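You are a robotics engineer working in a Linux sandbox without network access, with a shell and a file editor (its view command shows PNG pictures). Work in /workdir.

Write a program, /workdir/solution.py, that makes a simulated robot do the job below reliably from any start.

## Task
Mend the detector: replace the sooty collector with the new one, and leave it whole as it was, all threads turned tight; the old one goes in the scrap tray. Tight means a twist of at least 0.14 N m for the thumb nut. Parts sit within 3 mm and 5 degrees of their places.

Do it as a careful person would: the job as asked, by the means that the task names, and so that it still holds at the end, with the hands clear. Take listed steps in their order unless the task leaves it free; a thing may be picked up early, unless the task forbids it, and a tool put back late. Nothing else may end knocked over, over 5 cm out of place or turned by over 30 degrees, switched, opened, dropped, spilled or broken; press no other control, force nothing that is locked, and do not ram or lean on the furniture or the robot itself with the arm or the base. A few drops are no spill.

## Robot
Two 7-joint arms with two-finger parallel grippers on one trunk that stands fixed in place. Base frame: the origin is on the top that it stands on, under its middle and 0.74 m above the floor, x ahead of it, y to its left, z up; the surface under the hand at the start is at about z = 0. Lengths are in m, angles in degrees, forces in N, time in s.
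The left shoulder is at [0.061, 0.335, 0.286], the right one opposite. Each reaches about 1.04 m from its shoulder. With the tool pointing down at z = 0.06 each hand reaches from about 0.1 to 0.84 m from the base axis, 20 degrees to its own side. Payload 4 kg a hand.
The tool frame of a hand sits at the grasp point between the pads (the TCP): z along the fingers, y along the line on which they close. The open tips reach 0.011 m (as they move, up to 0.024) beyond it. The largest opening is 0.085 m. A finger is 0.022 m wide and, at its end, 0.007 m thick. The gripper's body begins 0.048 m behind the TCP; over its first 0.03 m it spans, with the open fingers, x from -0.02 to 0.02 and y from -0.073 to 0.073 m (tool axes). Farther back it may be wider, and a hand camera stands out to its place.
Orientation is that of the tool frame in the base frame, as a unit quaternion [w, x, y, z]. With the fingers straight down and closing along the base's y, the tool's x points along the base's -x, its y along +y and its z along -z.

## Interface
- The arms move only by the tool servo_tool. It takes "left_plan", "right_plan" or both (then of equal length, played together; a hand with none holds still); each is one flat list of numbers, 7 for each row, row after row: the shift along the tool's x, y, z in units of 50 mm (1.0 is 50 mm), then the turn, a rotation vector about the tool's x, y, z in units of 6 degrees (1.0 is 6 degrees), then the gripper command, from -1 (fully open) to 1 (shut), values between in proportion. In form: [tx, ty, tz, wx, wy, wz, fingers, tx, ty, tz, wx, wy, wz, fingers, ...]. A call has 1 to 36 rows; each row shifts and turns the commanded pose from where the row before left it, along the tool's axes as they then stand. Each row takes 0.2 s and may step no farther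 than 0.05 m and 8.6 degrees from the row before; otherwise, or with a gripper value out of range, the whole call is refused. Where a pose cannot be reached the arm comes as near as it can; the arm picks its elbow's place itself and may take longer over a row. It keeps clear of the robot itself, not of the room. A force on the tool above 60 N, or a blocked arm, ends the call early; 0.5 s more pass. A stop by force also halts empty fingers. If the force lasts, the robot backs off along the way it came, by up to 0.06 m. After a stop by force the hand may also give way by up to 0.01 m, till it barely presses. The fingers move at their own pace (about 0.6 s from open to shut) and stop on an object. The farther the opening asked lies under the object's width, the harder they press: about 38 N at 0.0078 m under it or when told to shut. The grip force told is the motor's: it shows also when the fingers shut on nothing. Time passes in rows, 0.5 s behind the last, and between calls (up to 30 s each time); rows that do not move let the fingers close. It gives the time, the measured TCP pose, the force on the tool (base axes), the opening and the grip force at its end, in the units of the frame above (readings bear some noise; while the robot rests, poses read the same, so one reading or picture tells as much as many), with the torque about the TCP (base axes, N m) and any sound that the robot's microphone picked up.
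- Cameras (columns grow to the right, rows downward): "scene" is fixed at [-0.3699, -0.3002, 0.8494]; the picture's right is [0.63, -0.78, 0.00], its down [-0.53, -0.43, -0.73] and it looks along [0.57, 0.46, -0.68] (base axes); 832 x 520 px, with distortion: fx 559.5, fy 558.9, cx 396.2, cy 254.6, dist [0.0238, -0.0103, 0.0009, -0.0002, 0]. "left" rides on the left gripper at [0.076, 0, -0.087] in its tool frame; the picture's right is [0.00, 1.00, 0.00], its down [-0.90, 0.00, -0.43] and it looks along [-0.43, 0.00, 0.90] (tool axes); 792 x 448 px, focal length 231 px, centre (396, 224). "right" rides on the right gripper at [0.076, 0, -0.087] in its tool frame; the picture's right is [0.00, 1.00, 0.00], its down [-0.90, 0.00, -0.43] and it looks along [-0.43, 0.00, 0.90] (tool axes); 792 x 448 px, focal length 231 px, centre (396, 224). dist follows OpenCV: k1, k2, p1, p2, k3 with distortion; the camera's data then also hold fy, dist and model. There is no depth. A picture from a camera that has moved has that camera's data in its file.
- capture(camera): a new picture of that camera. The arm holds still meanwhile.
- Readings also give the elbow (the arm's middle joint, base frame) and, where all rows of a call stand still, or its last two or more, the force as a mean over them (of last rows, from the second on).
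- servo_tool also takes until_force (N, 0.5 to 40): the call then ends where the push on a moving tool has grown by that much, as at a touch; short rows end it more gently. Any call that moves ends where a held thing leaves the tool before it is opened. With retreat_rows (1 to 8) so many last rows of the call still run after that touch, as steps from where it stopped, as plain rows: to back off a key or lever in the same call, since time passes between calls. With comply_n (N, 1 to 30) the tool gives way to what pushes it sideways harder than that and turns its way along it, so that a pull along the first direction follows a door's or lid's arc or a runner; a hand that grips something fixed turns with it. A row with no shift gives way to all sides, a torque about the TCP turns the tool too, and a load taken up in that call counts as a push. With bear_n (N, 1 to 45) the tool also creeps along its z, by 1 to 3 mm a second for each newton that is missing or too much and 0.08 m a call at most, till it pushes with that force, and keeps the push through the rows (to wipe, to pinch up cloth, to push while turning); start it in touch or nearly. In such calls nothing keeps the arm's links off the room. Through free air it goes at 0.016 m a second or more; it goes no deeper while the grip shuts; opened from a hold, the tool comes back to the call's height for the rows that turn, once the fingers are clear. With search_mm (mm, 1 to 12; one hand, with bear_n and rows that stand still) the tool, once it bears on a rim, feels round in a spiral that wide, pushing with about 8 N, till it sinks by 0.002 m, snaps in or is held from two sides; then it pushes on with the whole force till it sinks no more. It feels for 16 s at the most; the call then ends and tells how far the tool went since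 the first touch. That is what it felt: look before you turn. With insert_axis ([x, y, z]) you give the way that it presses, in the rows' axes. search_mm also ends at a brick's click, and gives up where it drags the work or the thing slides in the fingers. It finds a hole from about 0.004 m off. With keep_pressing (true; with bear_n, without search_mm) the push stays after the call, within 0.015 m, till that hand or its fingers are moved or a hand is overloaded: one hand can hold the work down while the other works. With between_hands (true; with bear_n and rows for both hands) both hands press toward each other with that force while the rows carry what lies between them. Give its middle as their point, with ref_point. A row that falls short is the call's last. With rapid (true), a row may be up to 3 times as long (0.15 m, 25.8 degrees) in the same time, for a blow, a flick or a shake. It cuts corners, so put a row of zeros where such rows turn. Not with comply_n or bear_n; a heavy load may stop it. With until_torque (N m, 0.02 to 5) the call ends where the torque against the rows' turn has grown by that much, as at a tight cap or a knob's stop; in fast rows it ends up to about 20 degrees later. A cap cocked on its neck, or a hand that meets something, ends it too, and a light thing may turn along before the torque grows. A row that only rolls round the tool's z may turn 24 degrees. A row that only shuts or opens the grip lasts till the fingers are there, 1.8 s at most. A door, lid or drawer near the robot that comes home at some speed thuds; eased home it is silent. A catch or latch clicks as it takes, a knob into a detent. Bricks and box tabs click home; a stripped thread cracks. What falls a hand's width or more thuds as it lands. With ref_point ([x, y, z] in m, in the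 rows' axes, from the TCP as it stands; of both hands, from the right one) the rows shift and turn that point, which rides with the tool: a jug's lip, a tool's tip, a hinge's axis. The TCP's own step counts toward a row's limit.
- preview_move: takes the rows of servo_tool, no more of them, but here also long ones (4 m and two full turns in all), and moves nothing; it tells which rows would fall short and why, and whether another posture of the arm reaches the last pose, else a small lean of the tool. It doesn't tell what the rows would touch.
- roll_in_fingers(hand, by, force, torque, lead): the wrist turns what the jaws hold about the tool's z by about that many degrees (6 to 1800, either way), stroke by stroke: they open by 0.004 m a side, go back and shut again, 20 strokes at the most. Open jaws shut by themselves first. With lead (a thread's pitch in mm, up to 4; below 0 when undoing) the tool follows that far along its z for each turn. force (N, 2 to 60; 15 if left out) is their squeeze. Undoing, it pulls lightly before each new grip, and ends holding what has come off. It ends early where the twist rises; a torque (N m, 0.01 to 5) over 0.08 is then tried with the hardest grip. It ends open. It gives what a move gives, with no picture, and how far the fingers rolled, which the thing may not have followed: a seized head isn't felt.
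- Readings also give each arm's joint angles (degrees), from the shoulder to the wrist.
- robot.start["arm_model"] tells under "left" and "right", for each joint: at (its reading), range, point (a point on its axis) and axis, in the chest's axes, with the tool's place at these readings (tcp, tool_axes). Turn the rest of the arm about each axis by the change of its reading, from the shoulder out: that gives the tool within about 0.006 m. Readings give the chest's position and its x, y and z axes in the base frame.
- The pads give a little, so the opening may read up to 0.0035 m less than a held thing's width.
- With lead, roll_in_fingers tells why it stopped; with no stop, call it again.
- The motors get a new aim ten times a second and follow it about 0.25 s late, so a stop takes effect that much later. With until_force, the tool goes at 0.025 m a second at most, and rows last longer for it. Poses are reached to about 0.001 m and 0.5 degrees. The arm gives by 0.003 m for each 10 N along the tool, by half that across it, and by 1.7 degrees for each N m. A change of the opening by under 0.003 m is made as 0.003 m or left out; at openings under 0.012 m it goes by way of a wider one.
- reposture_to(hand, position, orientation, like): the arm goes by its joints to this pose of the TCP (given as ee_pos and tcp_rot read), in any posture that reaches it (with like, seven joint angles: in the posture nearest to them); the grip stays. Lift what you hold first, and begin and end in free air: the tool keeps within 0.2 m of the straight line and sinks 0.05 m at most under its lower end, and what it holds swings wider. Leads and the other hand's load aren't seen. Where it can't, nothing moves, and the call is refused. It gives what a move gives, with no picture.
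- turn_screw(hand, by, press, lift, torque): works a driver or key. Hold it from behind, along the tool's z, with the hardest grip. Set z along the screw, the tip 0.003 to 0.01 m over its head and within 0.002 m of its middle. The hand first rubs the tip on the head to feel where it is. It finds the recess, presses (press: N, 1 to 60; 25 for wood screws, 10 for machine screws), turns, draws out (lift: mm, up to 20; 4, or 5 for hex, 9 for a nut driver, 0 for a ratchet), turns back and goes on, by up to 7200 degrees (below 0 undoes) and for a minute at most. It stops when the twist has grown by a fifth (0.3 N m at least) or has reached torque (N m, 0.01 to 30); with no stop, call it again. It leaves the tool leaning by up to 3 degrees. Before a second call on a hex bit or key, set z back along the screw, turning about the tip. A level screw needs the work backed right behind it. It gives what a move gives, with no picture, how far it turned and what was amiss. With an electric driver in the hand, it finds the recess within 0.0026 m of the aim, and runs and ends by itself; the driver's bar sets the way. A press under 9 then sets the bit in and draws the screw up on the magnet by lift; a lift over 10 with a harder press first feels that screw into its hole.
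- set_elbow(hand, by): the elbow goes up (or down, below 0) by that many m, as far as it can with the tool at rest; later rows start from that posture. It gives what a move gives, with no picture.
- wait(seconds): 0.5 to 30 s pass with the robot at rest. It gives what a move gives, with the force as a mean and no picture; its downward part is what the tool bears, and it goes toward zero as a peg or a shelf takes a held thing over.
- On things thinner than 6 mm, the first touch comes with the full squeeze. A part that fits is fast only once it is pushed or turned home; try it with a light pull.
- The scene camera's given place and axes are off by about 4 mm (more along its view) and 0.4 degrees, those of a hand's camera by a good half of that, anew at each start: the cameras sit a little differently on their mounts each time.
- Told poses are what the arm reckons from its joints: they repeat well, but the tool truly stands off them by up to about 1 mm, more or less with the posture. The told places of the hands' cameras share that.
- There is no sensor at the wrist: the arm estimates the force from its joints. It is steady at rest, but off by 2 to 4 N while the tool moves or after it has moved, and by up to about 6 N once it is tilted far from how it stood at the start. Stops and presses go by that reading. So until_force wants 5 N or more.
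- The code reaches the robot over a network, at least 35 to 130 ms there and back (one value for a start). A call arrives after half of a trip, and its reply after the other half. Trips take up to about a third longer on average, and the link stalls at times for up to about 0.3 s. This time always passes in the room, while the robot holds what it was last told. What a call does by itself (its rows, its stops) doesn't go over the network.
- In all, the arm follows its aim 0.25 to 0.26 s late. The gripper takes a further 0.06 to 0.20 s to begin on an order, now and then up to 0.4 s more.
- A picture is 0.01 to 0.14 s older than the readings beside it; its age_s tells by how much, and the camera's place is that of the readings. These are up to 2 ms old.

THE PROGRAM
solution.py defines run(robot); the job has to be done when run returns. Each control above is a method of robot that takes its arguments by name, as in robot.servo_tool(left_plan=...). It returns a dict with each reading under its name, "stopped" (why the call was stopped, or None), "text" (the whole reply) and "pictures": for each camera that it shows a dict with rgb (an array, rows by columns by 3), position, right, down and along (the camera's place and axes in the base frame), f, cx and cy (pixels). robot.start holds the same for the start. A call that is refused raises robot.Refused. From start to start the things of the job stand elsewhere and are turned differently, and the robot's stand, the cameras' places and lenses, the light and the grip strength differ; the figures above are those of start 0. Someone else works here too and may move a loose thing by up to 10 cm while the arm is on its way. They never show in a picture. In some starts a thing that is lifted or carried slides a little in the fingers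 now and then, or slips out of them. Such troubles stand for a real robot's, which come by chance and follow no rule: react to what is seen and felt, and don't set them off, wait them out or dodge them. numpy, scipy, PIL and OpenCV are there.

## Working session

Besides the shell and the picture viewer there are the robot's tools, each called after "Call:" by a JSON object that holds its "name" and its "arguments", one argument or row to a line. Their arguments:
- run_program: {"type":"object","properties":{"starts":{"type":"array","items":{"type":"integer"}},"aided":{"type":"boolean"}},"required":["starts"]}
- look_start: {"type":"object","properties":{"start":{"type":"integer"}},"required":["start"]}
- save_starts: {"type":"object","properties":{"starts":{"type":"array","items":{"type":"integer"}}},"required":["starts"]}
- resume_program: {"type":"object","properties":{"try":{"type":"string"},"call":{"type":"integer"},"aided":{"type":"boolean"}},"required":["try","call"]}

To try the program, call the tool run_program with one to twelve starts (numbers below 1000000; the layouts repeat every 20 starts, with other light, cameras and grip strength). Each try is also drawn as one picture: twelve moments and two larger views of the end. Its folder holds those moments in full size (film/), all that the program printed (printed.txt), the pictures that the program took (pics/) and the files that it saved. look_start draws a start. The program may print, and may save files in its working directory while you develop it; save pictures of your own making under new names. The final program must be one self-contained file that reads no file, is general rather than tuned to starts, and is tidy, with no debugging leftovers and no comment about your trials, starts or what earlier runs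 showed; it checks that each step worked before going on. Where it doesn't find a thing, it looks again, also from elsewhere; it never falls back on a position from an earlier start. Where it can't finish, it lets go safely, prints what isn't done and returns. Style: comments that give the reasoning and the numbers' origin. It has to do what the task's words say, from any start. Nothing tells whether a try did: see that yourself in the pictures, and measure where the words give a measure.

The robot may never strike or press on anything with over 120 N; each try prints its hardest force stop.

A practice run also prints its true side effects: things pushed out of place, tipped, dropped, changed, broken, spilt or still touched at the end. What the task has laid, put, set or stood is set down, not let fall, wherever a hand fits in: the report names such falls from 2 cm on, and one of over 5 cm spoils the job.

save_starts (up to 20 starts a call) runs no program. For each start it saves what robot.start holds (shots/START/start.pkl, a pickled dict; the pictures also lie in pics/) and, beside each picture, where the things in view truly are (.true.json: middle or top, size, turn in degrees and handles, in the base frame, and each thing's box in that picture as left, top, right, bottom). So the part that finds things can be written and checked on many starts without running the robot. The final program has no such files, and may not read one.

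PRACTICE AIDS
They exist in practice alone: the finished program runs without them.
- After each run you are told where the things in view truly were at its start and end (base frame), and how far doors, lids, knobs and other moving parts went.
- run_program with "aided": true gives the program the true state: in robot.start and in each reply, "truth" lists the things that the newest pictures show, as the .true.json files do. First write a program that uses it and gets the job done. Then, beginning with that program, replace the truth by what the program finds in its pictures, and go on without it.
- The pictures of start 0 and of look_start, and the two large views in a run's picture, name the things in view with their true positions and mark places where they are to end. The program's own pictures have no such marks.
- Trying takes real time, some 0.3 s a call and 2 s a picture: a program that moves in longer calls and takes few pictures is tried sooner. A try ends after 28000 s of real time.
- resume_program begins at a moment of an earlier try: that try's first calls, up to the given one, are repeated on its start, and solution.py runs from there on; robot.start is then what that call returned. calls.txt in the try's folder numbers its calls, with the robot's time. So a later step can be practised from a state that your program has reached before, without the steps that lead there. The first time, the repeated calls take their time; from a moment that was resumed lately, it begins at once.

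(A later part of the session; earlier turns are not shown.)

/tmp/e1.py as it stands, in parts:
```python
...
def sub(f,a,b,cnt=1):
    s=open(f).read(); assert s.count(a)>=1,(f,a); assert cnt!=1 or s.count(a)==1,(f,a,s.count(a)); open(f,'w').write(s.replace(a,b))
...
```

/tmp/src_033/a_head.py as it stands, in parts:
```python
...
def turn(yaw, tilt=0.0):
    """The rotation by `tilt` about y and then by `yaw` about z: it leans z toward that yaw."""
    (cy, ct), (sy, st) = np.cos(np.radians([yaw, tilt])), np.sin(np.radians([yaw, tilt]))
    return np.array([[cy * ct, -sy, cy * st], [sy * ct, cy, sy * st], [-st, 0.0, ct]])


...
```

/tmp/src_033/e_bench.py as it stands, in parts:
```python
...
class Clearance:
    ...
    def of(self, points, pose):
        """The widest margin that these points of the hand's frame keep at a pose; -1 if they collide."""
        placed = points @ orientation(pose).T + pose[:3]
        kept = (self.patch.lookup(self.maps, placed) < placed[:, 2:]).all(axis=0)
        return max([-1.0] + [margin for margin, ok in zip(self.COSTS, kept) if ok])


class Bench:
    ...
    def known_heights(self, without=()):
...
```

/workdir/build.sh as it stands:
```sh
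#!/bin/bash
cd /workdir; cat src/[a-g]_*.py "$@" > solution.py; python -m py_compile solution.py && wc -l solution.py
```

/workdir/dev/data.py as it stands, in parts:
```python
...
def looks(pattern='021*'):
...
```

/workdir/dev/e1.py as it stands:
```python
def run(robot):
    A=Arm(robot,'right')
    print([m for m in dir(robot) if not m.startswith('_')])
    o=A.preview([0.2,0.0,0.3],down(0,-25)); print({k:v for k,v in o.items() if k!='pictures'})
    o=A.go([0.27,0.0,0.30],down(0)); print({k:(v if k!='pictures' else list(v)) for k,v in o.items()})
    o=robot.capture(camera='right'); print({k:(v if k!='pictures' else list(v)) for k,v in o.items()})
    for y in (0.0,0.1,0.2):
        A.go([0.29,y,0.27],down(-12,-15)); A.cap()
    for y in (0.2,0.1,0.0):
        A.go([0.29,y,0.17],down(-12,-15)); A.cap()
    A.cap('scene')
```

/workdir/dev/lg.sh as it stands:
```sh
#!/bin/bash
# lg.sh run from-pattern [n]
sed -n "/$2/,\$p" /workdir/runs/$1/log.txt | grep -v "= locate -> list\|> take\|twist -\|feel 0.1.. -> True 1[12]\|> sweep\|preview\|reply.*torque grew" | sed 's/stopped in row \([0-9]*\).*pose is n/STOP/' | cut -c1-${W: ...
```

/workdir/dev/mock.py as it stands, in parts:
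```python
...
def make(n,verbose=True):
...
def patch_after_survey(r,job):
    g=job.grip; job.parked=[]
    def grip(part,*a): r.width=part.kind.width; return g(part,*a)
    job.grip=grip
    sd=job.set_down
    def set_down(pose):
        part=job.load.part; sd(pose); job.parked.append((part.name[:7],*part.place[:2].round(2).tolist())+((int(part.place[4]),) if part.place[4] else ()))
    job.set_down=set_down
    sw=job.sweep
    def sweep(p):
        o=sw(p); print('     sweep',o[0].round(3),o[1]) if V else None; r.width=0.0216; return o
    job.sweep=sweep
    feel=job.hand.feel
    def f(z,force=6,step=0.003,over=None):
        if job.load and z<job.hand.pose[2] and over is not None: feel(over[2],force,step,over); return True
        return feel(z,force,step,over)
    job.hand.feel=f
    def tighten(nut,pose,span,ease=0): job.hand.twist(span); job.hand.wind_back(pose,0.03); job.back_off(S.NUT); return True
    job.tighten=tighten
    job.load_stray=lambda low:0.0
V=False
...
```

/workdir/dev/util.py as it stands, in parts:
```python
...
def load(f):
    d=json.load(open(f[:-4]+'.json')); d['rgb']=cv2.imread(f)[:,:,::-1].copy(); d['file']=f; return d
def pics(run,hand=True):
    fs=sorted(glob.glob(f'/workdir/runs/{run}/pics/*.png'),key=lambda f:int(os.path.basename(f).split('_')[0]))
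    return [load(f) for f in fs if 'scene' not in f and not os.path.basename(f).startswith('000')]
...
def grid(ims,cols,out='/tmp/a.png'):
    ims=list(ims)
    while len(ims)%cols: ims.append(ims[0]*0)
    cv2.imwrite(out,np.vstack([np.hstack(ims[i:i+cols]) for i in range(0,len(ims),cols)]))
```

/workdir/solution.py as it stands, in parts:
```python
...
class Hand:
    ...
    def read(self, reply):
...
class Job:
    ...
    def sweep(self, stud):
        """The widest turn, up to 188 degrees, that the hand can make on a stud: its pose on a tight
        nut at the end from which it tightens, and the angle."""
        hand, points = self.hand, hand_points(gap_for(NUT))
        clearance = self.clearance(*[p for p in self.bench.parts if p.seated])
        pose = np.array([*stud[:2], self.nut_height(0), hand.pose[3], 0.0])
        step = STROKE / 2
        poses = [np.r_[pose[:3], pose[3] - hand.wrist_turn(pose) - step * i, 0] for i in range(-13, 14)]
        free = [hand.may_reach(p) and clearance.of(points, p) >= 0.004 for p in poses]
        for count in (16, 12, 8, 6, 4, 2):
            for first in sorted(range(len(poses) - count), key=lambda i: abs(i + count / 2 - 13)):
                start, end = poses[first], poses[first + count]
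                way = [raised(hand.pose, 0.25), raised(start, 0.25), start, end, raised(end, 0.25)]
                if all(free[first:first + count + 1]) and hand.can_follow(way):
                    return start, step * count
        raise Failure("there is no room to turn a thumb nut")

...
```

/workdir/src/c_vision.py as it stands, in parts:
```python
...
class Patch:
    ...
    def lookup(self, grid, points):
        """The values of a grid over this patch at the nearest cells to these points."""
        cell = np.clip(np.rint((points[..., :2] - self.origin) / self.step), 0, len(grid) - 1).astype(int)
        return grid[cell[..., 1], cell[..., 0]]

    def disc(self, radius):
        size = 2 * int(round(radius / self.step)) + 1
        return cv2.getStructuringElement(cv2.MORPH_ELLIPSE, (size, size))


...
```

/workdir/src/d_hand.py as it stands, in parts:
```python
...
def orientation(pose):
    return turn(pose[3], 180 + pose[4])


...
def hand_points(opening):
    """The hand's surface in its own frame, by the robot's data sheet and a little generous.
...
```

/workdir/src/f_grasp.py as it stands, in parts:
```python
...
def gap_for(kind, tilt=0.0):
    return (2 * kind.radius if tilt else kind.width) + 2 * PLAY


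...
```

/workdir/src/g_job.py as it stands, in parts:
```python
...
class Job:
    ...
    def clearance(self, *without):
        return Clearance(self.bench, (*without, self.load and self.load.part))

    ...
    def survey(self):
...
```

```bash
cd /workdir; (timeout 500 python dev/mock.py 0 5 1 19 2>&1 | tail -12 | cut -c1-260) & (timeout 500 python dev/mock.py 6 7 10 13 2>&1 | tail -12 | cut -c1-260); wait
```

```text
6 FAIL fitting the insulator ring found no place to set down the insulator ring
7 FAIL fitting the insulator ring found no place to set down the insulator ring
10 FAIL fitting the insulator ring could not keep hold of the insulator ring
13 FAIL fitting the insulator ring could not keep hold of the insulator ring
0 FAIL fitting the insulator ring could not keep hold of the insulator ring
5 FAIL fitting the insulator ring could not keep hold of the insulator ring
1 FAIL fitting the insulator ring could not keep hold of the insulator ring
19 FAIL fitting the insulator ring found no place to set down the insulator ring
```

```bash
cd /workdir; sed -i 's/    job.load_stray=lambda low:0.0/    job.load_stray=lambda low:0.0; job.load_is_down=lambda:True/' dev/mock.py; (timeout 550 python dev/mock.py 0 5 1 19 2>&1 | tail -12 | cut -c1-260) & (timeout 550 python dev/mock.py 6 7 10 13 2>&1 | tail -12 | cut -c1-260); wait
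```

```text
0 OK sim 288s previews 39 bad 0 cpu 79 [('first t', 0.05, 0.14), ('second ', 0.24, 0.24), ('clamp p', 0.23, 0.32), ('chimney', 0.24, 0.14), ('insulat', 0.21, -0.02), ('sooty c', 0.12, -0.14)]
5 OK sim 296s previews 41 bad 0 cpu 87 [('first t', 0.26, 0.11), ('second ', 0.21, 0.22), ('clamp p', 0.29, 0.24), ('chimney', 0.03, 0.11), ('insulat', 0.26, 0.04), ('sooty c', 0.18, -0.06), ('new col', 0.23, 0.16)]
1 OK sim 298s previews 41 bad 0 cpu 68 [('first t', 0.13, 0.2), ('second ', 0.19, -0.04), ('clamp p', 0.27, -0.12), ('chimney', 0.15, 0.03), ('insulat', 0.16, 0.16), ('sooty c', 0.02, -0.16)]
19 OK sim 286s previews 39 bad 0 cpu 73 [('first t', 0.16, -0.13), ('second ', 0.15, -0.05), ('clamp p', 0.21, -0.02), ('chimney', 0.21, -0.2), ('insulat', 0.18, -0.26), ('sooty c', 0.08, 0.14)]
6 OK sim 338s previews 41 bad 0 cpu 86 [('first t', 0.05, 0.17), ('second ', 0.03, 0.09), ('clamp p', 0.37, -0.32), ('chimney', 0.16, -0.05), ('insulat', 0.0, 0.2), ('sooty c', 0.12, -0.14), ('new col', -0.01, 0.14)]
7 OK sim 291s previews 39 bad 0 cpu 79 [('first t', 0.05, 0.14), ('second ', 0.23, 0.27), ('clamp p', 0.18, -0.04), ('chimney', 0.18, 0.32), ('insulat', 0.0, 0.17), ('sooty c', 0.12, -0.14)]
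10 OK sim 322s previews 41 bad 0 cpu 74 [('first t', 0.24, 0.28), ('second ', 0.0, 0.19), ('clamp p', 0.24, 0.14), ('chimney', 0.05, 0.09), ('insulat', 0.29, 0.04), ('sooty c', 0.18, -0.02), ('new col', 0.05, 0.17)]
13 OK sim 280s previews 39 bad 0 cpu 81 [('first t', 0.26, 0.11), ('second ', 0.21, 0.22), ('clamp p', 0.27, -0.02), ('chimney', 0.03, 0.12), ('insulat', 0.26, 0.17), ('sooty c', 0.14, -0.08)]
```

```bash
cd /workdir; ls runs | grep 033; f=runs/033_start116/log.txt; grep -c preview $f; grep "STEP" $f | cut -c1-80; grep preview $f | awk '{print $1}' | awk '{b=int($1/50); c[b]++} END{for(k in c) print k*50, c[k]}' | sort -n | tr '\n' ';'
```

```text
033_start100
033_start111
033_start112
033_start114
033_start116
033_start117
033_start118
033_start119
0
0 t=0 STEP finding the parts
29 t=63 STEP taking off the first nut
100 t=203 STEP taking off the second nut
576 t=770 STEP taking off the clamp plate
591 t=799 STEP taking off the chimney
606 t=833 STEP taking off the insulator ring
621 t=858 STEP scrapping the sooty collector
642 t=891 STEP fitting the new collector
665 t=923 STEP fitting the insulator ring
688 t=960 STEP fitting the chimney
711 t=997 STEP fitting the clamp plate
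734 t=1034 STEP screwing on the first nut
836 t=1214 STEP screwing on the second nut
1103 t=1546 STEP tightening the first nut
1135 t=1595 STEP checking the scrap tray
```

```bash
cd /workdir; awk '$1>=100 && $1<=576' runs/033_start116/log.txt | grep -v "twist -\|feel 0.1.. -> True\|reply" | cut -c1-170 | head -90
```

```text
100 t=203     = set_down [0.0500 0.1560 0.0265 0.0 0.0] -> None [0.0504 0.1561 0.0767 -0.2 0.1] 
100 t=203 STEP taking off the second nut
100 t=203 > carry second thumb nut
100 t=203   > take second thumb nut 0.000
100 t=203     > unscrew second thumb nut
100 t=203       > sweep [0.1375 0.2349 0.0900 89.9 0.0]
101 t=203       < sweep -> ([0.1375 0.2349 0.1165 94.2 0.0] 23.500) 
104 t=209       = approach -> O(0.0 [0.1375 0.2349 0.1165 70.7 0.0] t0 g40) 
108 t=213       = feel 0.116 -> False 116.000 
108 t=213       = reach_for -> (O(0.0 [0.1375 0.2349 0.1165 70.7 0.0] t0 g40) False) second thumb nut [0.1375 0.2349 0.0900 89.9 0.0] 
180 t=298       = feel 0.123 -> False 118.700 
220 t=345       = feel 0.124 -> False 118.900 
370 t=520       = feel 0.126 -> False 121.000 
495 t=668       = feel 0.127 -> False 123.300 
570 t=756       = feel 0.128 -> False 128.600 
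571 t=757     = feel 0.145 -> False 145.500 
571 t=757   > park 0.000
573 t=766     = approach -> O(0.9 [0.2260 0.3000 0.0265 0.0 0.0] t0 g40) 
574 t=768     = feel 0.011 -> True 26.700 
576 t=770     = set_down [0.2260 0.3000 0.0265 0.0 0.0] -> None [0.2255 0.3004 0.0766 0.1 0.3] 
576 t=770 STEP taking off the clamp plate
576 t=770 > carry clamp plate
576 t=770   > take clamp plate 0.000
```

```bash
cd /workdir; awk '$1>=836 && $1<=1103' runs/033_start116/log.txt | grep -v "twist \|feel 0.1.. -> True\|reply" | cut -c1-170 | head -50
```

```text
836 t=1214   < tighten -> True 
836 t=1214 STEP screwing on the second nut
836 t=1214 > carry second thumb nut f
836 t=1214   > take second thumb nut 0.000
839 t=1220     = approach -> O(0.0 [0.2256 0.3001 0.0265 0.1 0.0] t0 g40) 
841 t=1220     = locate -> ((0.845 [0.2256 0.3001 0.0000 0.0 0.0])) 
841 t=1220     = fit -> ([0.2255 0.3002 -0.0000 0.1 0.0] 1.000) 
841 t=1220     = sight -> True second thumb nut [0.2255 0.3002 -0.0000 0.1 0.0] 
843 t=1225     = feel 0.026 -> False 25.600 
845 t=1226     = fit -> ([0.2256 0.3004 -0.0002 0.1 0.0] 1.000) 
845 t=1226     = reach_for -> (O(0.0 [0.2255 0.3002 0.0265 0.1 0.0] t0 g40) True) second thumb nut [0.2256 0.3004 -0.0002 0.1 0.0] 
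847 t=1228     = grip -> None 21.600 [0.0003 0.0000 0.0260] 0.344 0.000 True 
848 t=1230     = feel 0.042 -> False 43.300 
848 t=1230   > sweep [0.1375 0.2349]
849 t=1230   < sweep -> ([0.1375 0.2349 0.1165 -175.3 0.0] 47.000) 
849 t=1230   > fit_on [0.1375 0.2349 0.0960] ((0 -175.345))
852 t=1240     = approach -> O(0.0 [0.1370 0.2348 0.1290 -175.3 0.3] t0 g40) 
854 t=1241     = fit -> ([0.1372 0.2356 0.1174 -175.5 0.0] 0.672) 
854 t=1241     stray mm 0.158 K0.0216 0.011
854 t=1241     = load_stray 0.011 -> 0.000 [0.1372 0.2354 0.1174 -175.5 0.0] 
857 t=1245     = feel 0.117 7.000 -> True 121.200 
859 t=1246     = fit -> ([0.1366 0.2349 0.0952 -175.1 0.0] 0.655) 
859 t=1246     stray mm 0.852 K0.0216 0
859 t=1246     = load_stray 0 -> 0.001 [0.1375 0.2349 0.0952 -175.1 0.2] 
859 t=1246   < fit_on -> True 
859 t=1246   > tighten second thumb nut [0.1375 0.2349 0.1165 -175.3 0.0] 47.000 0.000
1101 t=1544     = fit -> ([0.1374 0.2348 0.0900 89.9 0.0] 0.780) 
1101 t=1544     stray mm 0.088 K0.0216 0.002
1103 t=1546   < tighten -> True 
1103 t=1546 STEP tightening the first nut
1103 t=1546 > sweep [0.1373 0.1349 0.0900 89.9 0.0]
```

```bash
cd /workdir; grep -h "< sweep" runs/*_start16/log.txt runs/*_start10/log.txt runs/033_start116/log.txt | cut -c1-120; ls -d runs/*_start16 runs/*_start10; ls runs/033_start116 | head -20; grep -h "< sweep" runs/03[23]*/log.txt | awk '{print $NF, $(NF-1)}' | sort | uniq -c
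```

```text
30 t=56       < sweep -> ([0.1374 0.1357 0.1225 -17.3 0.0] 188.000) 
79 t=175       < sweep -> ([0.1376 0.2357 0.1225 -172.0 0.0] 47.000) 
127 t=251       < sweep -> ([0.1376 0.2357 0.1225 89.6 0.0] 23.500) 
192 t=349       < sweep -> ([0.1376 0.2357 0.1225 -170.5 0.0] 47.000) 
214 t=378       < sweep -> ([0.1376 0.2357 0.1225 88.4 0.0] 23.500) 
240 t=419       < sweep -> ([0.1376 0.2357 0.1225 -170.7 0.0] 47.000) 
292 t=497       < sweep -> ([0.1376 0.2357 0.1225 -170.7 0.0] 23.500) 
316 t=533       < sweep -> ([0.1376 0.2357 0.1225 96.3 0.0] 23.500) 
348 t=579       < sweep -> ([0.1376 0.2357 0.1225 -169.8 0.0] 47.000) 
379 t=624       < sweep -> ([0.1376 0.2357 0.1225 89.1 0.0] 23.500) 
30 t=59       < sweep -> ([0.1379 0.1348 0.1165 -16.0 0.0] 188.000) 
90 t=186       < sweep -> ([0.1381 0.2348 0.1165 -171.8 0.0] 47.000) 
290 t=464       < sweep -> ([0.1381 0.2348 0.1165 86.5 0.0] 23.500) 
30 t=59       < sweep -> ([0.1378 0.1348 0.1165 -15.6 0.0] 188.000) 
101 t=194       < sweep -> ([0.1380 0.2348 0.1165 -172.1 0.0] 47.000) 
533 t=809   < sweep -> ([0.1378 0.1348 0.1165 28.4 0.0] 188.000) 
639 t=996   < sweep -> ([0.1380 0.2348 0.1165 111.2 0.0] 47.000) 
885 t=1321 < sweep -> ([0.1378 0.1348 0.1165 34.1 0.0] 188.000) 
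30 t=63       < sweep -> ([0.1373 0.1349 0.1165 -17.0 0.0] 188.000) 
101 t=203       < sweep -> ([0.1375 0.2349 0.1165 94.2 0.0] 23.500) 
747 t=1051   < sweep -> ([0.1373 0.1349 0.1165 46.5 0.0] 188.000) 
849 t=1230   < sweep -> ([0.1375 0.2349 0.1165 -175.3 0.0] 47.000) 
1104 t=1546 < sweep -> ([0.1373 0.1349 0.1165 14.5 0.0] 188.000) 
runs/016_start10
runs/022_start10
runs/023_start10
runs/024_start10
runs/028_start10
calls.txt
film
film.png
log.txt
looks.pkl
pics
printed.txt
solution.py
      3 141.000) 0.0]
     71 188.000) 0.0]
      1 23.500) 0.0]
      1 47.000) 0.0]
      1 94.000) 0.0]grep: runs/*_start16/log.txt: No such file or directory
ls: cannot access 'runs/*_start16': No such file or directory
```

```bash
cd /workdir; python - <<'E'
import sys; sys.path.insert(0,'dev')
import mock, cv2, numpy as np
S=mock.S
r,job=mock.make(116) if False else (None,None)
import os,glob
print(os.listdir('shots')[:30])
print(sorted(os.listdir('runs/033_start116/pics'))[:12])
E
```

```text
['3', '8', '5', '17', '9', '2', '11', '13', '6', '14', '19', '7', '0', '10', '18', '15', '12', '16', '4', '1']
['000_left.json', '000_left.png', '000_right.json', '000_right.png', '000_scene.json', '000_scene.png', '006_right.json', '006_right.png', '011_right.json', '011_right.png', '016_right.json', '016_right.png']
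```

```bash
cd /workdir; cat > /tmp/sw.py <<'E'
import sys; sys.path.insert(0,'/workdir/dev')
import mock, cv2, numpy as np
S=mock.S
for n in map(int,sys.argv[1:]):
    r,job=mock.make(n)
    if job is None: print(n,'no pics'); continue
    job.survey()
    b=job.bench
    for stud in b.studs:
        cl=job.clearance(*[p for p in b.parts if p.seated])
        pts=S.hand_points(S.gap_for(S.NUT))
        out=[]
        for yaw in np.arange(-180,180,11.25):
            p=np.array([*stud,0.1165,yaw,0])
            m=cl.of(pts,p)
            placed=pts@S.orientation(p).T+p[:3]
            hit=b.patch.lookup(cl.maps[...,2],placed)>=placed[:,2]
            why=''
            if hit.any():
                q=placed[hit]; why='F' if (np.hypot(q[:,0]-0.061,np.abs(q[:,1])-0.335)<0.06).any() else ''
                why+='P' if (q[:,0]<0.06).any() and (np.abs(q[:,1])<0.08).any() else ''
                why+='W' if (b.patch.lookup(cv2.dilate(b.unknown,b.patch.disc(0.004)),placed)>=placed[:,2]).any() else ''
            out.append(f'{yaw:.0f}:{m*1000:.0f}{why}')
        print(n,stud.round(3),' '.join(out))
E
python /tmp/sw.py 10 2>&1 | tail; cat runs/033_start116/log.txt | head -5 | cut -c1-400
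```

```text
10 [0.138 0.135] -180:7 -169:7 -158:7 -146:4 -135:7 -124:7 -112:7 -101:7 -90:7 -79:7 -68:7 -56:7 -45:7 -34:4 -22:7 -11:7 0:7 11:7 22:7 34:4 45:7 56:7 68:7 79:7 90:7 101:7 112:7 124:7 135:7 146:4 158:7 169:7
10 [0.138 0.235] -180:10 -169:4 -158:2F -146:2F -135:2F -124:2F -112:4 -101:-1000F -90:-1000F -79:-1000F -68:-1000F -56:-1000F -45:-1000F -34:-1000F -22:-1000F -11:-1000F 0:4 11:4 22:2F 34:2F 45:2F 56:2F 68:4 79:7 90:7 101:7 112:7 124:7 135:7 146:4 158:7 169:7
0 t=0 STEP finding the parts
          T 
5 t=9 = find_tray -> None ([0.1170 -0.1140] 92.000) 
7 t=15 = approach -> O(0.0 [0.1350 0.1800 0.1600 42.4 0.0] t0 g0) 
11 t=21 = approach -> O(0.0 [0.1350 0.1800 0.1600 -32.6 0.0] t0 g0) 
```

View /workdir/runs/033_start116/film.png

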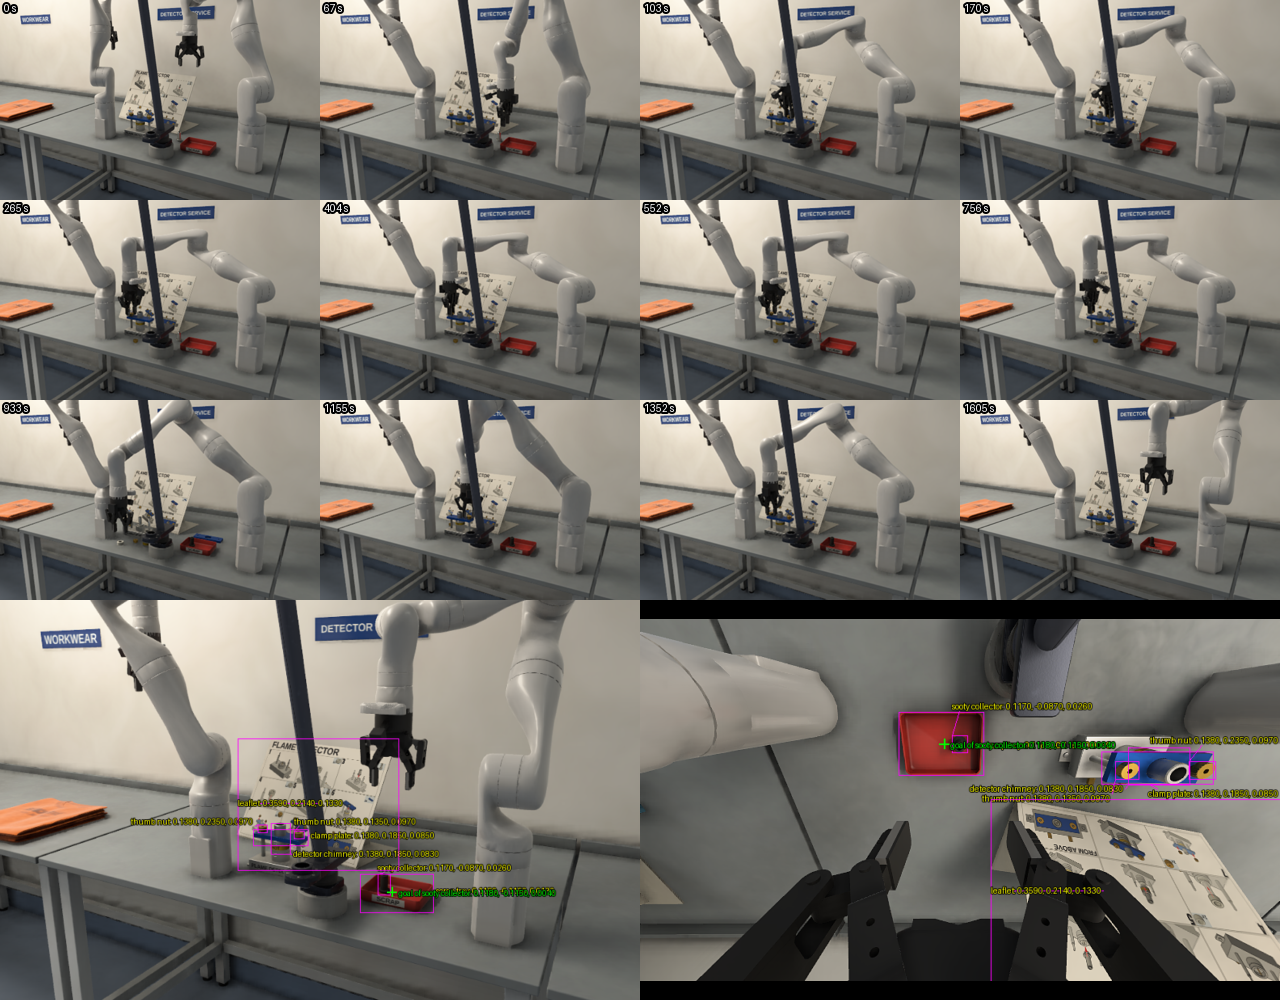

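```bash
cd /workdir; cat /tmp/e1.py; awk '$1>=859 && $1<=1103' runs/033_start116/log.txt | grep "twist" | cut -c1-110 | awk '{printf "%s|", $7 ($8=="stopped"?"S":"")} END{print ""}'; python - <<'E'
exec(open('/tmp/e1.py').read())
sub(G,"clearance.of(points, p) >= 0.004 for p in poses]","clearance.of(points, p) >= 0.002 for p in poses]")
E
./build.sh dev/shim.py; python -c "import ast;ast.parse(open('/workdir/solution.py').read())"
```

```text
import re
def sub(f,a,b,cnt=1):
    s=open(f).read(); assert s.count(a)>=1,(f,a); assert cnt!=1 or s.count(a)==1,(f,a,s.count(a)); open(f,'w').write(s.replace(a,b))
B,C,D,E,F,G=[f'/workdir/src/{n}.py' for n in ('b_parts','c_vision','d_hand','e_bench','f_grasp','g_job')]
A='/workdir/src/a_head.py'
47.233|47.295|47.287|47.065|47.279|47.401|47.428|47.180|47.146|47.146|47.375|46.951|47.409|46.917|47.165|47.665|46.662|46.811|47.154|47.383|47.032|46.951|47.664|46.803|47.409|47.419|46.917|47.268|47.050|47.120|47.261|46.776|47.040|46.810|47.287|46.917|47.031|46.925|47.180|47.279|47.040|47.261|47.295|47.294|47.623|46.891|46.785|34.475S|47.154|6.076S|5.044S|5.159S|44.686|45.088|44.719|44.965|44.343|44.705|44.858|44.801|
1869 solution.py
```

Call:
{"name": "run_program", "arguments": {
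  "starts": [111,110,101,115],
  "aided": true
}}

```text
start 111: the program ran to its end; ended at 1010 s after 571 calls; force stops 0; side effects: none; picture: runs/035_start111/film.png
truly, at the start (base frame, m): new collector middle [0.271, 0.095, 0.022], turned -38.0 degrees; detector chimney middle [0.138, 0.135, 0.083], turned -90.0 degrees; clamp plate middle [0.138, 0.135, 0.085], turned -90.0 degrees; thumb nut middle [0.138, 0.185, 0.097], turned -90.0 degrees; thumb nut middle [0.138, 0.085, 0.097], turned -90.0 degrees; scrap tray top [0.118, -0.165, 0.004], turned -90.0 degrees; leaflet middle [0.455, 0.137, 0.133], turned -94.0 degrees; scrap tray middle [0.118, -0.165, 0.013], turned -90.0 degrees
truly, at the end (base frame, m): new collector middle [0.138, 0.135, 0.07], turned -39.0 degrees; detector chimney middle [0.138, 0.136, 0.083], turned -90.0 degrees; clamp plate middle [0.139, 0.136, 0.085], turned -90.0 degrees; thumb nut middle [0.138, 0.185, 0.097], turned -70.0 degrees; thumb nut middle [0.138, 0.085, 0.097], turned -34.0 degrees; sooty collector middle [0.116, -0.138, 0.026], turned -89.0 degrees; scrap tray top [0.118, -0.165, 0.004], turned -90.0 degrees; scrap tray middle [0.118, -0.165, 0.013], turned -90.0 degrees; leaflet middle [0.455, 0.137, 0.133], turned -94.0 degrees
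The collector is replaced, both nuts are tight and the old collector is in the tray.

start 110: the program ran to its end; ended at 1257 s after 830 calls; force stops 0; side effects: none; picture: runs/035_start110/film.png
truly, at the start (base frame, m): new collector middle [0.045, -0.105, 0.022], turned 128.0 degrees; detector chimney middle [0.138, 0.185, 0.083], turned -90.0 degrees; clamp plate middle [0.138, 0.185, 0.085], turned -90.0 degrees; thumb nut middle [0.138, 0.235, 0.097], turned -90.0 degrees; thumb nut middle [0.138, 0.135, 0.097], turned -90.0 degrees; scrap tray top [0.181, -0.021, 0.004], turned -95.0 degrees; leaflet middle [0.42, 0.073, 0.133], turned -87.0 degrees; scrap tray middle [0.181, -0.021, 0.013], turned -95.0 degrees
truly, at the end (base frame, m): detector chimney middle [0.138, 0.185, 0.083], turned -90.0 degrees; clamp plate middle [0.139, 0.185, 0.085], turned -90.0 degrees; thumb nut middle [0.138, 0.235, 0.097], turned 28.0 degrees; thumb nut middle [0.138, 0.135, 0.097], turned -76.0 degrees; sooty collector middle [0.182, -0.021, 0.026], turned -89.0 degrees; scrap tray top [0.181, -0.021, 0.004], turned -95.0 degrees; scrap tray middle [0.181, -0.021, 0.013], turned -95.0 degrees; leaflet middle [0.42, 0.073, 0.133], turned -87.0 degrees
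The collector is replaced, both nuts are tight and the old collector is in the tray.

start 101: the program ran to its end; ended at 814 s after 517 calls; force stops 1, the hardest at 74 N; side effects: none; picture: runs/035_start101/film.png
truly, at the start (base frame, m): new collector middle [0.115, 0.117, 0.022], turned -140.0 degrees; detector chimney middle [0.038, 0.135, 0.083], turned -90.0 degrees; clamp plate middle [0.038, 0.135, 0.085], turned -90.0 degrees; thumb nut middle [0.038, 0.185, 0.097], turned -90.0 degrees; thumb nut middle [0.038, 0.085, 0.097], turned -90.0 degrees; scrap tray top [0.018, -0.165, 0.004], turned -90.0 degrees; leaflet middle [0.309, 0.256, 0.133], turned -93.0 degrees
truly, at the end (base frame, m): new collector middle [0.037, 0.135, 0.07], turned -143.0 degrees; detector chimney middle [0.037, 0.135, 0.083], turned -93.0 degrees; clamp plate middle [0.086, 0.157, 0.021], turned -80.0 degrees; thumb nut middle [0.194, -0.035, 0.007], turned -29.0 degrees; thumb nut middle [0.083, 0.252, 0.007], turned 161.0 degrees; sooty collector middle [0.022, -0.136, 0.026], turned -16.0 degrees; scrap tray top [0.018, -0.165, 0.004], turned -90.0 degrees; leaflet middle [0.223, 0.414, 0.133], turned -100.0 degrees; scrap tray middle [0.018, -0.165, 0.013], turned -90.0 degrees
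Stopped while fitting the clamp plate: found no clear way to the clamp plate.
Not done: fitting the clamp plate; screwing on the first nut; screwing on the second nut; tightening the first nut; checking the scrap tray.

start 115: the program ran to its end; ended at 1231 s after 779 calls; force stops 0; side effects: none; picture: runs/035_start115/film.png
truly, at the start (base frame, m): new collector middle [0.162, 0.09, 0.022], turned 103.0 degrees; detector chimney middle [0.038, 0.135, 0.083], turned -90.0 degrees; clamp plate middle [0.038, 0.135, 0.085], turned -90.0 degrees; thumb nut middle [0.038, 0.185, 0.097], turned -90.0 degrees; scrap tray top [0.018, -0.165, 0.004], turned -90.0 degrees; leaflet middle [0.346, 0.171, 0.133], turned -107.0 degrees
truly, at the end (base frame, m): new collector middle [0.038, 0.136, 0.07], turned 104.0 degrees; detector chimney middle [0.038, 0.136, 0.083], turned -96.0 degrees; clamp plate middle [0.038, 0.136, 0.085], turned -90.0 degrees; thumb nut middle [0.038, 0.185, 0.097], turned -24.0 degrees; thumb nut middle [0.038, 0.085, 0.097], turned -104.0 degrees; sooty collector middle [0.017, -0.136, 0.026], turned -30.0 degrees; scrap tray top [0.018, -0.165, 0.004], turned -90.0 degrees; scrap tray middle [0.018, -0.165, 0.013], turned -90.0 degrees; leaflet middle [0.346, 0.171, 0.133], turned -107.0 degrees
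The collector is replaced, both nuts are tight and the old collector is in the tray.
```

```bash
cd /workdir; W=190 dev/lg.sh 035_start101 'STEP fitting the clamp' 80; grep -n "force" runs/035_start101/log.txt | head -5 | cut -c1-300
```

```text
427 t=667 STEP fitting the clamp plate
          T new c[0.038, 0.135, 0.07]y-141.0t0 detec[0.038, 0.136, 0.083]y-90.0t0 clamp[0.275, -0.115, 0.005]y-90.0t0 thumb[0.194, -0.035, 0.007]y-29.0t0 thumb[0.13, 0.204, 0.007]y-49.0t0 sc
427 t=667 > carry clamp plate f
430 t=672     = approach -> O(0.0 [0.2751 -0.1149 0.0245 -89.8 0.0] t0 g60) 
432 t=674     = locate -> ((0.599 [0.2751 -0.1149 0.0000 92.0 0.0])) 
432 t=674     = fit -> ([0.2748 -0.1155 -0.0000 -89.8 0.0] 1.000) 
432 t=674     = sight -> True clamp plate [0.2748 -0.1155 -0.0000 -89.8 0.0] 
          T clamp[0.275, -0.115, 0.005]y-90.0t0 
434 t=677     = feel 0.024 -> False 24.100 
436 t=678     = fit -> ([0.2749 -0.1157 -0.0004 -89.8 0.0] 0.993) 
436 t=678     = reach_for -> (O(0.0 [0.2748 -0.1155 0.0245 -89.8 0.0] t0 g60) True) clamp plate [0.2749 -0.1157 -0.0004 -89.8 0.0] 
438 t=680     = grip -> None 42.100 [0.0001 0.0000 0.0250] 0.081 0.000 True 
439 t=682     = feel 0.040 -> False 40.200 
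439 t=682   > fit_on [0.0380 0.1349 0.0800] ((0 -450.178) (3 -270.178) (0 -90.178) (3 89.822) (0 269.822))
441 t=689     = approach -> O(0.0 [0.0380 0.1347 0.1450 -90.2 0.1] t0 g60) 
443 t=690     = fit -> ([0.0384 0.1369 0.1334 -90.4 0.0] 0.324) 
443 t=690     stray mm inf K0.042 0.009
443 t=690     = load_stray 0.009 -> inf [0.0385 0.1362 0.1334 -90.3 -0.2] 
          T clamp[0.039, 0.137, 0.135]y-90.0t0 
443 t=690   < fit_on -> False 
443 t=690   > park 0.000
445    reply ['heard: thud', 'STOPow the measured one']
445 t=693     ! approach Lost 
445 t=693   ! park Lost 
445 t=693   > search clamp plate
445 t=693     = leads -> () 
445 t=693     > confirm clamp plate [0.0380 0.1349 0.1160 0.0 0.0]
447 t=695       = approach -> O(0.0 [0.0380 0.1099 0.1860 -90.0 0.0] t0 g0) 
451 t=702       = approach -> O(0.0 [0.0630 0.1349 0.1860 0.0 0.0] t0 g0) 
453 t=703       = locate -> ((0.489 [0.1190 0.1529 0.0300 76.0 0.0])) 
453 t=703       = fit -> ([0.1201 0.1533 0.0300 73.7 0.0] 0.326) 
453 t=703       = sight -> True clamp plate [0.1201 0.1533 0.0300 73.7 0.0] 
          T clamp[0.126, 0.151, 0.022]y-100.0t73 
453 t=703     < confirm -> (True (V V)) 
456 t=711     = approach -> O(4.9 [0.1213 0.1575 0.0563 -106.3 -12.0] t0 g60) 
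458 t=712     = locate -> ((0.191 [0.1201 0.1533 0.0300 76.0 0.0])) 
458 t=712     = sight -> False clamp plate [0.1201 0.1533 0.0300 73.7 0.0] 
          T clamp[0.126, 0.151, 0.022]y-100.0t73 
458 t=712     > confirm clamp plate [0.1201 0.1533 0.0300 73.7 0.0]
460 t=718       = approach -> O(0.0 [0.1417 0.1408 0.1000 -30.0 0.0] t0 g0) 
464 t=724       = approach -> O(0.0 [0.0984 0.1408 0.1000 -150.0 0.0] t0 g0) 
466 t=726       = locate -> ((0.386 [0.1321 0.1503 0.0000 84.0 0.0])) 
466 t=726       = fit -> ([0.1388 0.1556 0.0000 83.7 0.0] 0.166) 
466 t=726       = sight -> True clamp plate [0.1321 0.1503 0.0000 84.0 0.0] 
          T clamp[0.126, 0.151, 0.022]y-100.0t73 
466 t=726     < confirm -> (True (V V)) 
468 t=730     = approach -> O(4.9 [0.1325 0.1547 0.0263 -96.0 -12.0] t0 g60) 
472 t=735     = feel 0.026 -> False 26.000 
474 t=736     = fit -> ([0.1363 0.1486 -0.0001 79.9 0.0] 0.214) 
474 t=736     = reach_for -> (O(4.9 [0.1325 0.1547 0.0263 -96.0 -12.0] t0 g60) False) clamp plate [0.1321 0.1503 0.0000 84.0 0.0] cpu5
477 t=740     ! grip Lost 
477 t=740   ! take Lost 
477 t=740   > search clamp plate
477 t=740     = leads -> () 
479 t=743     = approach -> O(0.0 [0.1321 0.1253 0.2200 -90.0 0.0] t0 g0) 
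481 t=744     = locate -> ((0.248 [0.3039 0.3277 0.1040 88.0 0.0])) 
481 t=744     = leads -> ((0.188 [0.3039 0.3277 0.1040 88.0 0.0])) 
483 t=749     = approach -> O(0.0 [0.2000 -0.0250 0.2200 -90.0 0.0] t0 g0) 
485 t=750     = locate -> ((0.227 [-0.0389 -0.0375 0.0040 0.0 0.0])) 
485 t=750     = leads -> ((0.227 [-0.0389 -0.0375 0.0040 0.0 0.0])) 
487 t=754     = approach -> O(0.0 [0.1875 0.1383 0.2200 -120.0 0.0] t0 g0) 
489 t=756     = locate -> ((0.318 [0.1291 0.1457 0.0000 76.0 0.0])) 
489 t=756     = leads -> ((0.318 [0.1291 0.1457 0.0000 76.0 0.0])) 
491 t=761     = approach -> O(0.0 [0.1875 -0.1817 0.2200 -120.0 0.0] t0 g0) 
493 t=762     = locate -> ((0.271 [-0.1486 -0.2972 0.0040 0.0 0.0])) 
493 t=762     = leads -> ((0.271 [-0.1486 -0.2972 0.0040 0.0 0.0])) 
495 t=766     = approach -> O(0.0 [0.0675 0.0983 0.2200 -120.0 0.0] t0 g0) 
497 t=767     = locate -> ((0.299 [-0.0574 -0.1395 0.1160 0.0 0.0])) 
497 t=767     = leads -> ((0.239 [-0.0574 -0.1395 0.1160 0.0 0.0])) 
499 t=774     = approach -> O(0.0 [0.0675 -0.1417 0.2200 -120.0 0.0] t0 g0) 
501 t=775     = locate -> ((0.247 [0.4802 -0.2477 0.0300 96.0 0.0])) 
501 t=775     = leads -> ((0.187 [0.4802 -0.2477 0.0300 96.0 0.0])) 
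503 t=780     = approach -> O(1.5 [0.3400 0.0283 0.1780 -90.0 30.0] t0 g0) 
505 t=782     = locate -> ((0.560 [0.1212 0.1550 0.0000 84.0 0.0])) 
505 t=782     = leads -> ((0.560 [0.1212 0.1550 0.0000 84.0 0.0])) 
505 t=782     > confirm clamp plate [0.1212 0.1550 0.0000 84.0 0.0]
507    reply ['STOPow the measured one']
509 t=794       = approach -> O(0.0 [0.0962 0.1550 0.0700 -180.0 0.0] t0 g0) 
513 t=802       = approach -> O(0.0 [0.1428 0.1425 0.0700 -30.0 0.0] t0 g0) 
515 t=803       = locate -> ((0.373 [0.0822 0.1400 0.0000 96.0 0.0])) 
379:507    reply ['stopped in row 17 (right hand): the force on the tool passed its limit at 74 N (the readings are from after the stop); the commanded pose is now the measured one']
```

View /workdir/runs/035_start101/film.png

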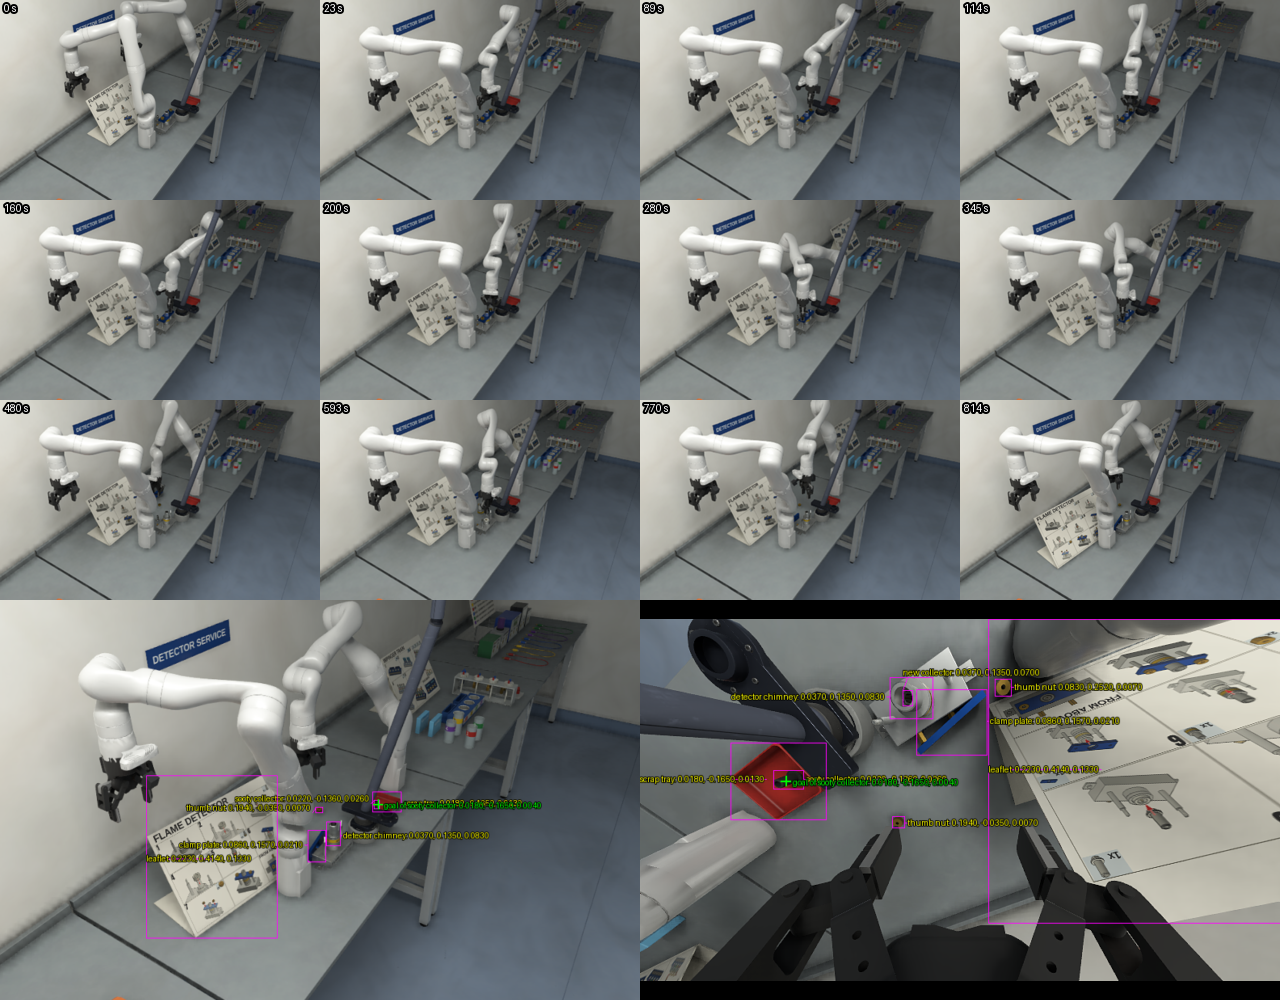

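```bash
cd /workdir; grep -o "^[0-9]* t=[0-9]* STEP.*" runs/035_start101/log.txt | tr '\n' ';' | cut -c1-900; echo; sed -n '/^503 /,$p' runs/035_start101/log.txt | cut -c1-260 | head -40; python - <<'E'
import pickle
L=pickle.load(open('/workdir/runs/035_start101/looks.pkl','rb'))
last=None
for l in L:
    for t in l['truth'] or []:
        if t['name']=='leaflet' and t.get('centre')!=last:
            last=t.get('centre'); print(l['n'],last,t.get('yaw'),l['pose'].round(3))
E
sed -n '505,509p' runs/035_start101/calls.txt | cut -c1-300
```

```text
0 t=0 STEP finding the parts;29 t=77 STEP taking off the first nut;160 t=268 STEP taking off the second nut;292 t=456 STEP taking off the clamp plate;307 t=484 STEP taking off the chimney;322 t=511 STEP taking off the insulator ring;337 t=535 STEP scrapping the sooty collector;358 t=569 STEP fitting the new collector;381 t=602 STEP fitting the insulator ring;404 t=632 STEP fitting the chimney;427 t=667 STEP fitting the clamp plate;

503 t=780     = approach -> O(1.5 [0.3400 0.0283 0.1780 -90.0 30.0] t0 g0) 
505 t=782     = locate -> ((0.560 [0.1212 0.1550 0.0000 84.0 0.0])) 
505 t=782     = leads -> ((0.560 [0.1212 0.1550 0.0000 84.0 0.0])) 
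505 t=782     > confirm clamp plate [0.1212 0.1550 0.0000 84.0 0.0]
507    reply ['stopped in row 17 (right hand): the force on the tool passed its limit at 74 N (the readings are from after the stop); the commanded pose is now the measured one']
509 t=794       = approach -> O(0.0 [0.0962 0.1550 0.0700 -180.0 0.0] t0 g0) 
513 t=802       = approach -> O(0.0 [0.1428 0.1425 0.0700 -30.0 0.0] t0 g0) 
515 t=803       = locate -> ((0.373 [0.0822 0.1400 0.0000 96.0 0.0])) 
515 t=803       = fit -> ([0.0744 0.1441 0.0000 99.3 0.0] 0.376) 
515 t=803       = sight -> True clamp plate [0.0744 0.1441 0.0000 99.3 0.0] 
          T clamp[0.086, 0.157, 0.021]y-80.0t90 
515 t=803     < confirm -> (True (V V)) 
515 t=803   > take clamp plate 0.000
515 t=803     = approach -> None 
515 t=803     = approach -> None 
515 t=803     ! reach_for Failure found no clear way to the clamp plate
515 t=803   ! take Failure found no clear way to the clamp plate
515 t=803 ! carry Failure found no clear way to the clamp plate
515 t=803 > withdraw
517 t=814   = feel 0.250 -> False 250.400 
END T new c[0.037, 0.135, 0.07]y-143.0t0 detec[0.037, 0.135, 0.083]y-93.0t0 clamp[0.086, 0.157, 0.021]y-80.0t90 thumb[0.194, -0.035, 0.007]y-29.0t0 thumb[0.083, 0.252, 0.007]y161.0t0 sooty[0.022, -0.136, 0.026]y-16.0t0 scrap[0.018, -0.165, 0.013]y-90.0t0
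5 [0.309, 0.256, 0.133] -93.0 [ 0.18  -0.001  0.33   0.     0.   ]
505 [0.314, 0.259, 0.133] -91.0 [ 3.3900e-01  3.0000e-02  1.7700e-01 -8.9806e+01  2.9507e+01]
511 [0.22, 0.396, 0.133] -99.0 [ 9.5000e-02  1.5200e-01  7.0000e-02 -1.7954e+02 -2.3200e-01]
515 [0.222, 0.41, 0.133] -100.0 [  0.143   0.143   0.07  -30.129  -0.251]
505 781.8 s capture
506 783.6 s preview_move
507 787.6 s servo_tool
508 787.6 s preview_move
509 794.0 s servo_tool
```

```bash
cd /workdir; cat /tmp/l6.py; cat dev/vis.py | head -60; ls runs/035_start101/pics | tail -32 | tr '\n' ' '
```

```text
import sys; sys.path.insert(0,'/workdir/dev')
from vis import *
ims=[]
for run,lo,hi,c in eval(sys.argv[1]):
    c=np.array(c); L=[s for s in looks(run) if lo<s['n']<=hi]
    L=[s for s in L if view(s).shows(c)]; L.sort(key=lambda s:np.linalg.norm(s['told']-c))
    for s in (L+L+L)[:4]:
        v=view(s); im=np.clip(v.rgb*130,0,255).astype(np.uint8)[:,:,::-1].copy(); u=v.project(c); k=240/(0.11/v.pixel(c))
        o=cv2.warpAffine(im,np.array([[k,0,120-k*u[0]],[0,k,120-k*u[1]]]),(240,240),flags=cv2.INTER_CUBIC); cv2.putText(o,f"{run[-2:]} {s['n']} {v.pixel(c)*1000:.1f}",(2,14),0,0.5,(0,255,0),1); ims.append(o)
grid(ims,8 if len(ims)>16 else 4)
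import sys,importlib.util,glob; sys.path.insert(0,'/workdir/dev')
from data import *
def module(pat='[a-c]'):
    src=''.join(open(f).read() for f in sorted(glob.glob(f'/workdir/src/{pat}_*.py'))); fn=f'/tmp/sol_{os.getpid()}.py'; open(fn,'w').write(src)
    spec=importlib.util.spec_from_file_location('solv',fn); S=importlib.util.module_from_spec(spec); sys.modules['solv']=S; spec.loader.exec_module(S); return S
S=module()
KIND={'thumb nut':S.NUT,'detector chimney':S.CHIMNEY,'insulator ring':S.RING,'new collector':S.COLLECTOR,'sooty collector':S.SOOTY}
def view(s): return S.View(load(s['file']),s['pose'][:3],np.r_[s['mount'],0,0][:8],s['colour'])
def draw(v,kind,place,size=200):
    ax=S.turn(*place[3:]); e=(v.eye-place[:3])@ax; pts,tan,bore=S.outline(kind,e); m=~S.pierces(kind,pts,e,-0.0002,0.001); pts,bore=pts[m]@ax.T,bore[m]; uv=v.project(pts+place[:3]); c=(uv.max(0)+uv.min(0))/2; w=int(max(uv.max(0)-uv.min(0))*1.4)+4
    im=np.clip(v.rgb*130,0,255).astype(np.uint8)[:,:,::-1].copy(); k=size/w
    M=np.array([[k,0,size/2-k*c[0]],[0,k,size/2-k*c[1]]]); out=cv2.warpAffine(im,M,(size,size),flags=cv2.INTER_CUBIC)
    for p,b in zip(uv@M[:,:2].T+M[:,2],bore): cv2.circle(out,tuple(int(round(x)) for x in p),1,(0,255,0) if b else (0,0,255),-1)
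    return out
def cases(pattern,maxd=0.3,zmax=0.04):
    for s in looks(pattern):
        v=None
        for t in s['truth'] or []:
            if t['name'] in KIND and 'centre' in t and t['centre'][2]<zmax:
                c=np.array(t['centre']); d=np.linalg.norm(c-s['told'])
                if d>maxd: continue
                v=v or view(s); u,w=v.project(c)
                if 60<u<730 and 30<w<235: yield s,v,t,d
496_right.json 496_right.png 500_right.json 500_right.png 505_right.json 505_right.png 509_right.json 509_right.png 513_right.json 513_right.png 518_right.json 518_right.png 522_right.json 522_right.png 529_right.json 529_right.png 533_right.json 533_right.png 537_right.json 537_right.png 541_right.json 541_right.png 545_right.json 545_right.png 550_right.json 550_right.png 554_right.json 554_right.png 560_right.json 560_right.png 564_right.json 564_right.png 
```

```bash
cd /workdir; cat > /tmp/mp.py <<'E'
import sys; sys.path.insert(0,'/workdir/dev')
import mock, cv2, numpy as np, pickle, json
from util import *
S=mock.S
ims=[]
for run in sys.argv[1:]:
    n=int(run.split('start')[1]); P=pics(run)[:5]
    mock.survey_pics=lambda n:P
    r,job=mock.make(n%20)
    job.search=lambda *a:None
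    job.survey()
    b=job.bench
    L=pickle.load(open(f'/workdir/runs/{run}/looks.pkl','rb'))
    t=[t for l in L for t in l['truth'] or [] if t['name']=='leaflet'][0]; print(t)
    h=np.maximum(b.known_heights(),b.unknown)
    im=np.dstack([np.clip(h*2000,0,255),b.bare*120,np.clip(b.unknown*900,0,255)]).astype(np.uint8)
    c=np.array(t['centre']); R=S.turn(t['yaw'])[:2,:2]; sz=np.array(t['size'][:2])
    q=np.array([c[:2]+R@(sz/2*s) for s in ((1,1),(1,-1),(-1,-1),(-1,1))])
    cv2.polylines(im,[np.int32((q-b.patch.origin)/b.patch.step)],True,(0,255,255),1)
    ims.append(cv2.flip(cv2.transpose(im),-1))
    im=P[0]['rgb'][:,:,::-1]; ims.append(cv2.resize(im,(886,501))[:,190:691].copy())
grid(ims,2)
E
python /tmp/mp.py 035_start101; python - <<'E'
import pickle
L=pickle.load(open('/workdir/runs/035_start101/looks.pkl','rb'))
print([(l['n'],t['centre'][0]) for l in L for t in l['truth'] or [] if t['name']=='leaflet'][-12:])
E
```

```text
{'name': 'leaflet', 'centre': [0.309, 0.256, 0.133], 'size': [0.42, 0.193, 0.265], 'yaw': -93.0, 'tilt': 0, 'foot_top_z': [0.0, 0.265]}
[(458, 0.309), (462, 0.309), (466, 0.309), (470, 0.309), (474, 0.309), (481, 0.309), (485, 0.309), (489, 0.309), (497, 0.309), (505, 0.314), (511, 0.22), (515, 0.222)]
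```

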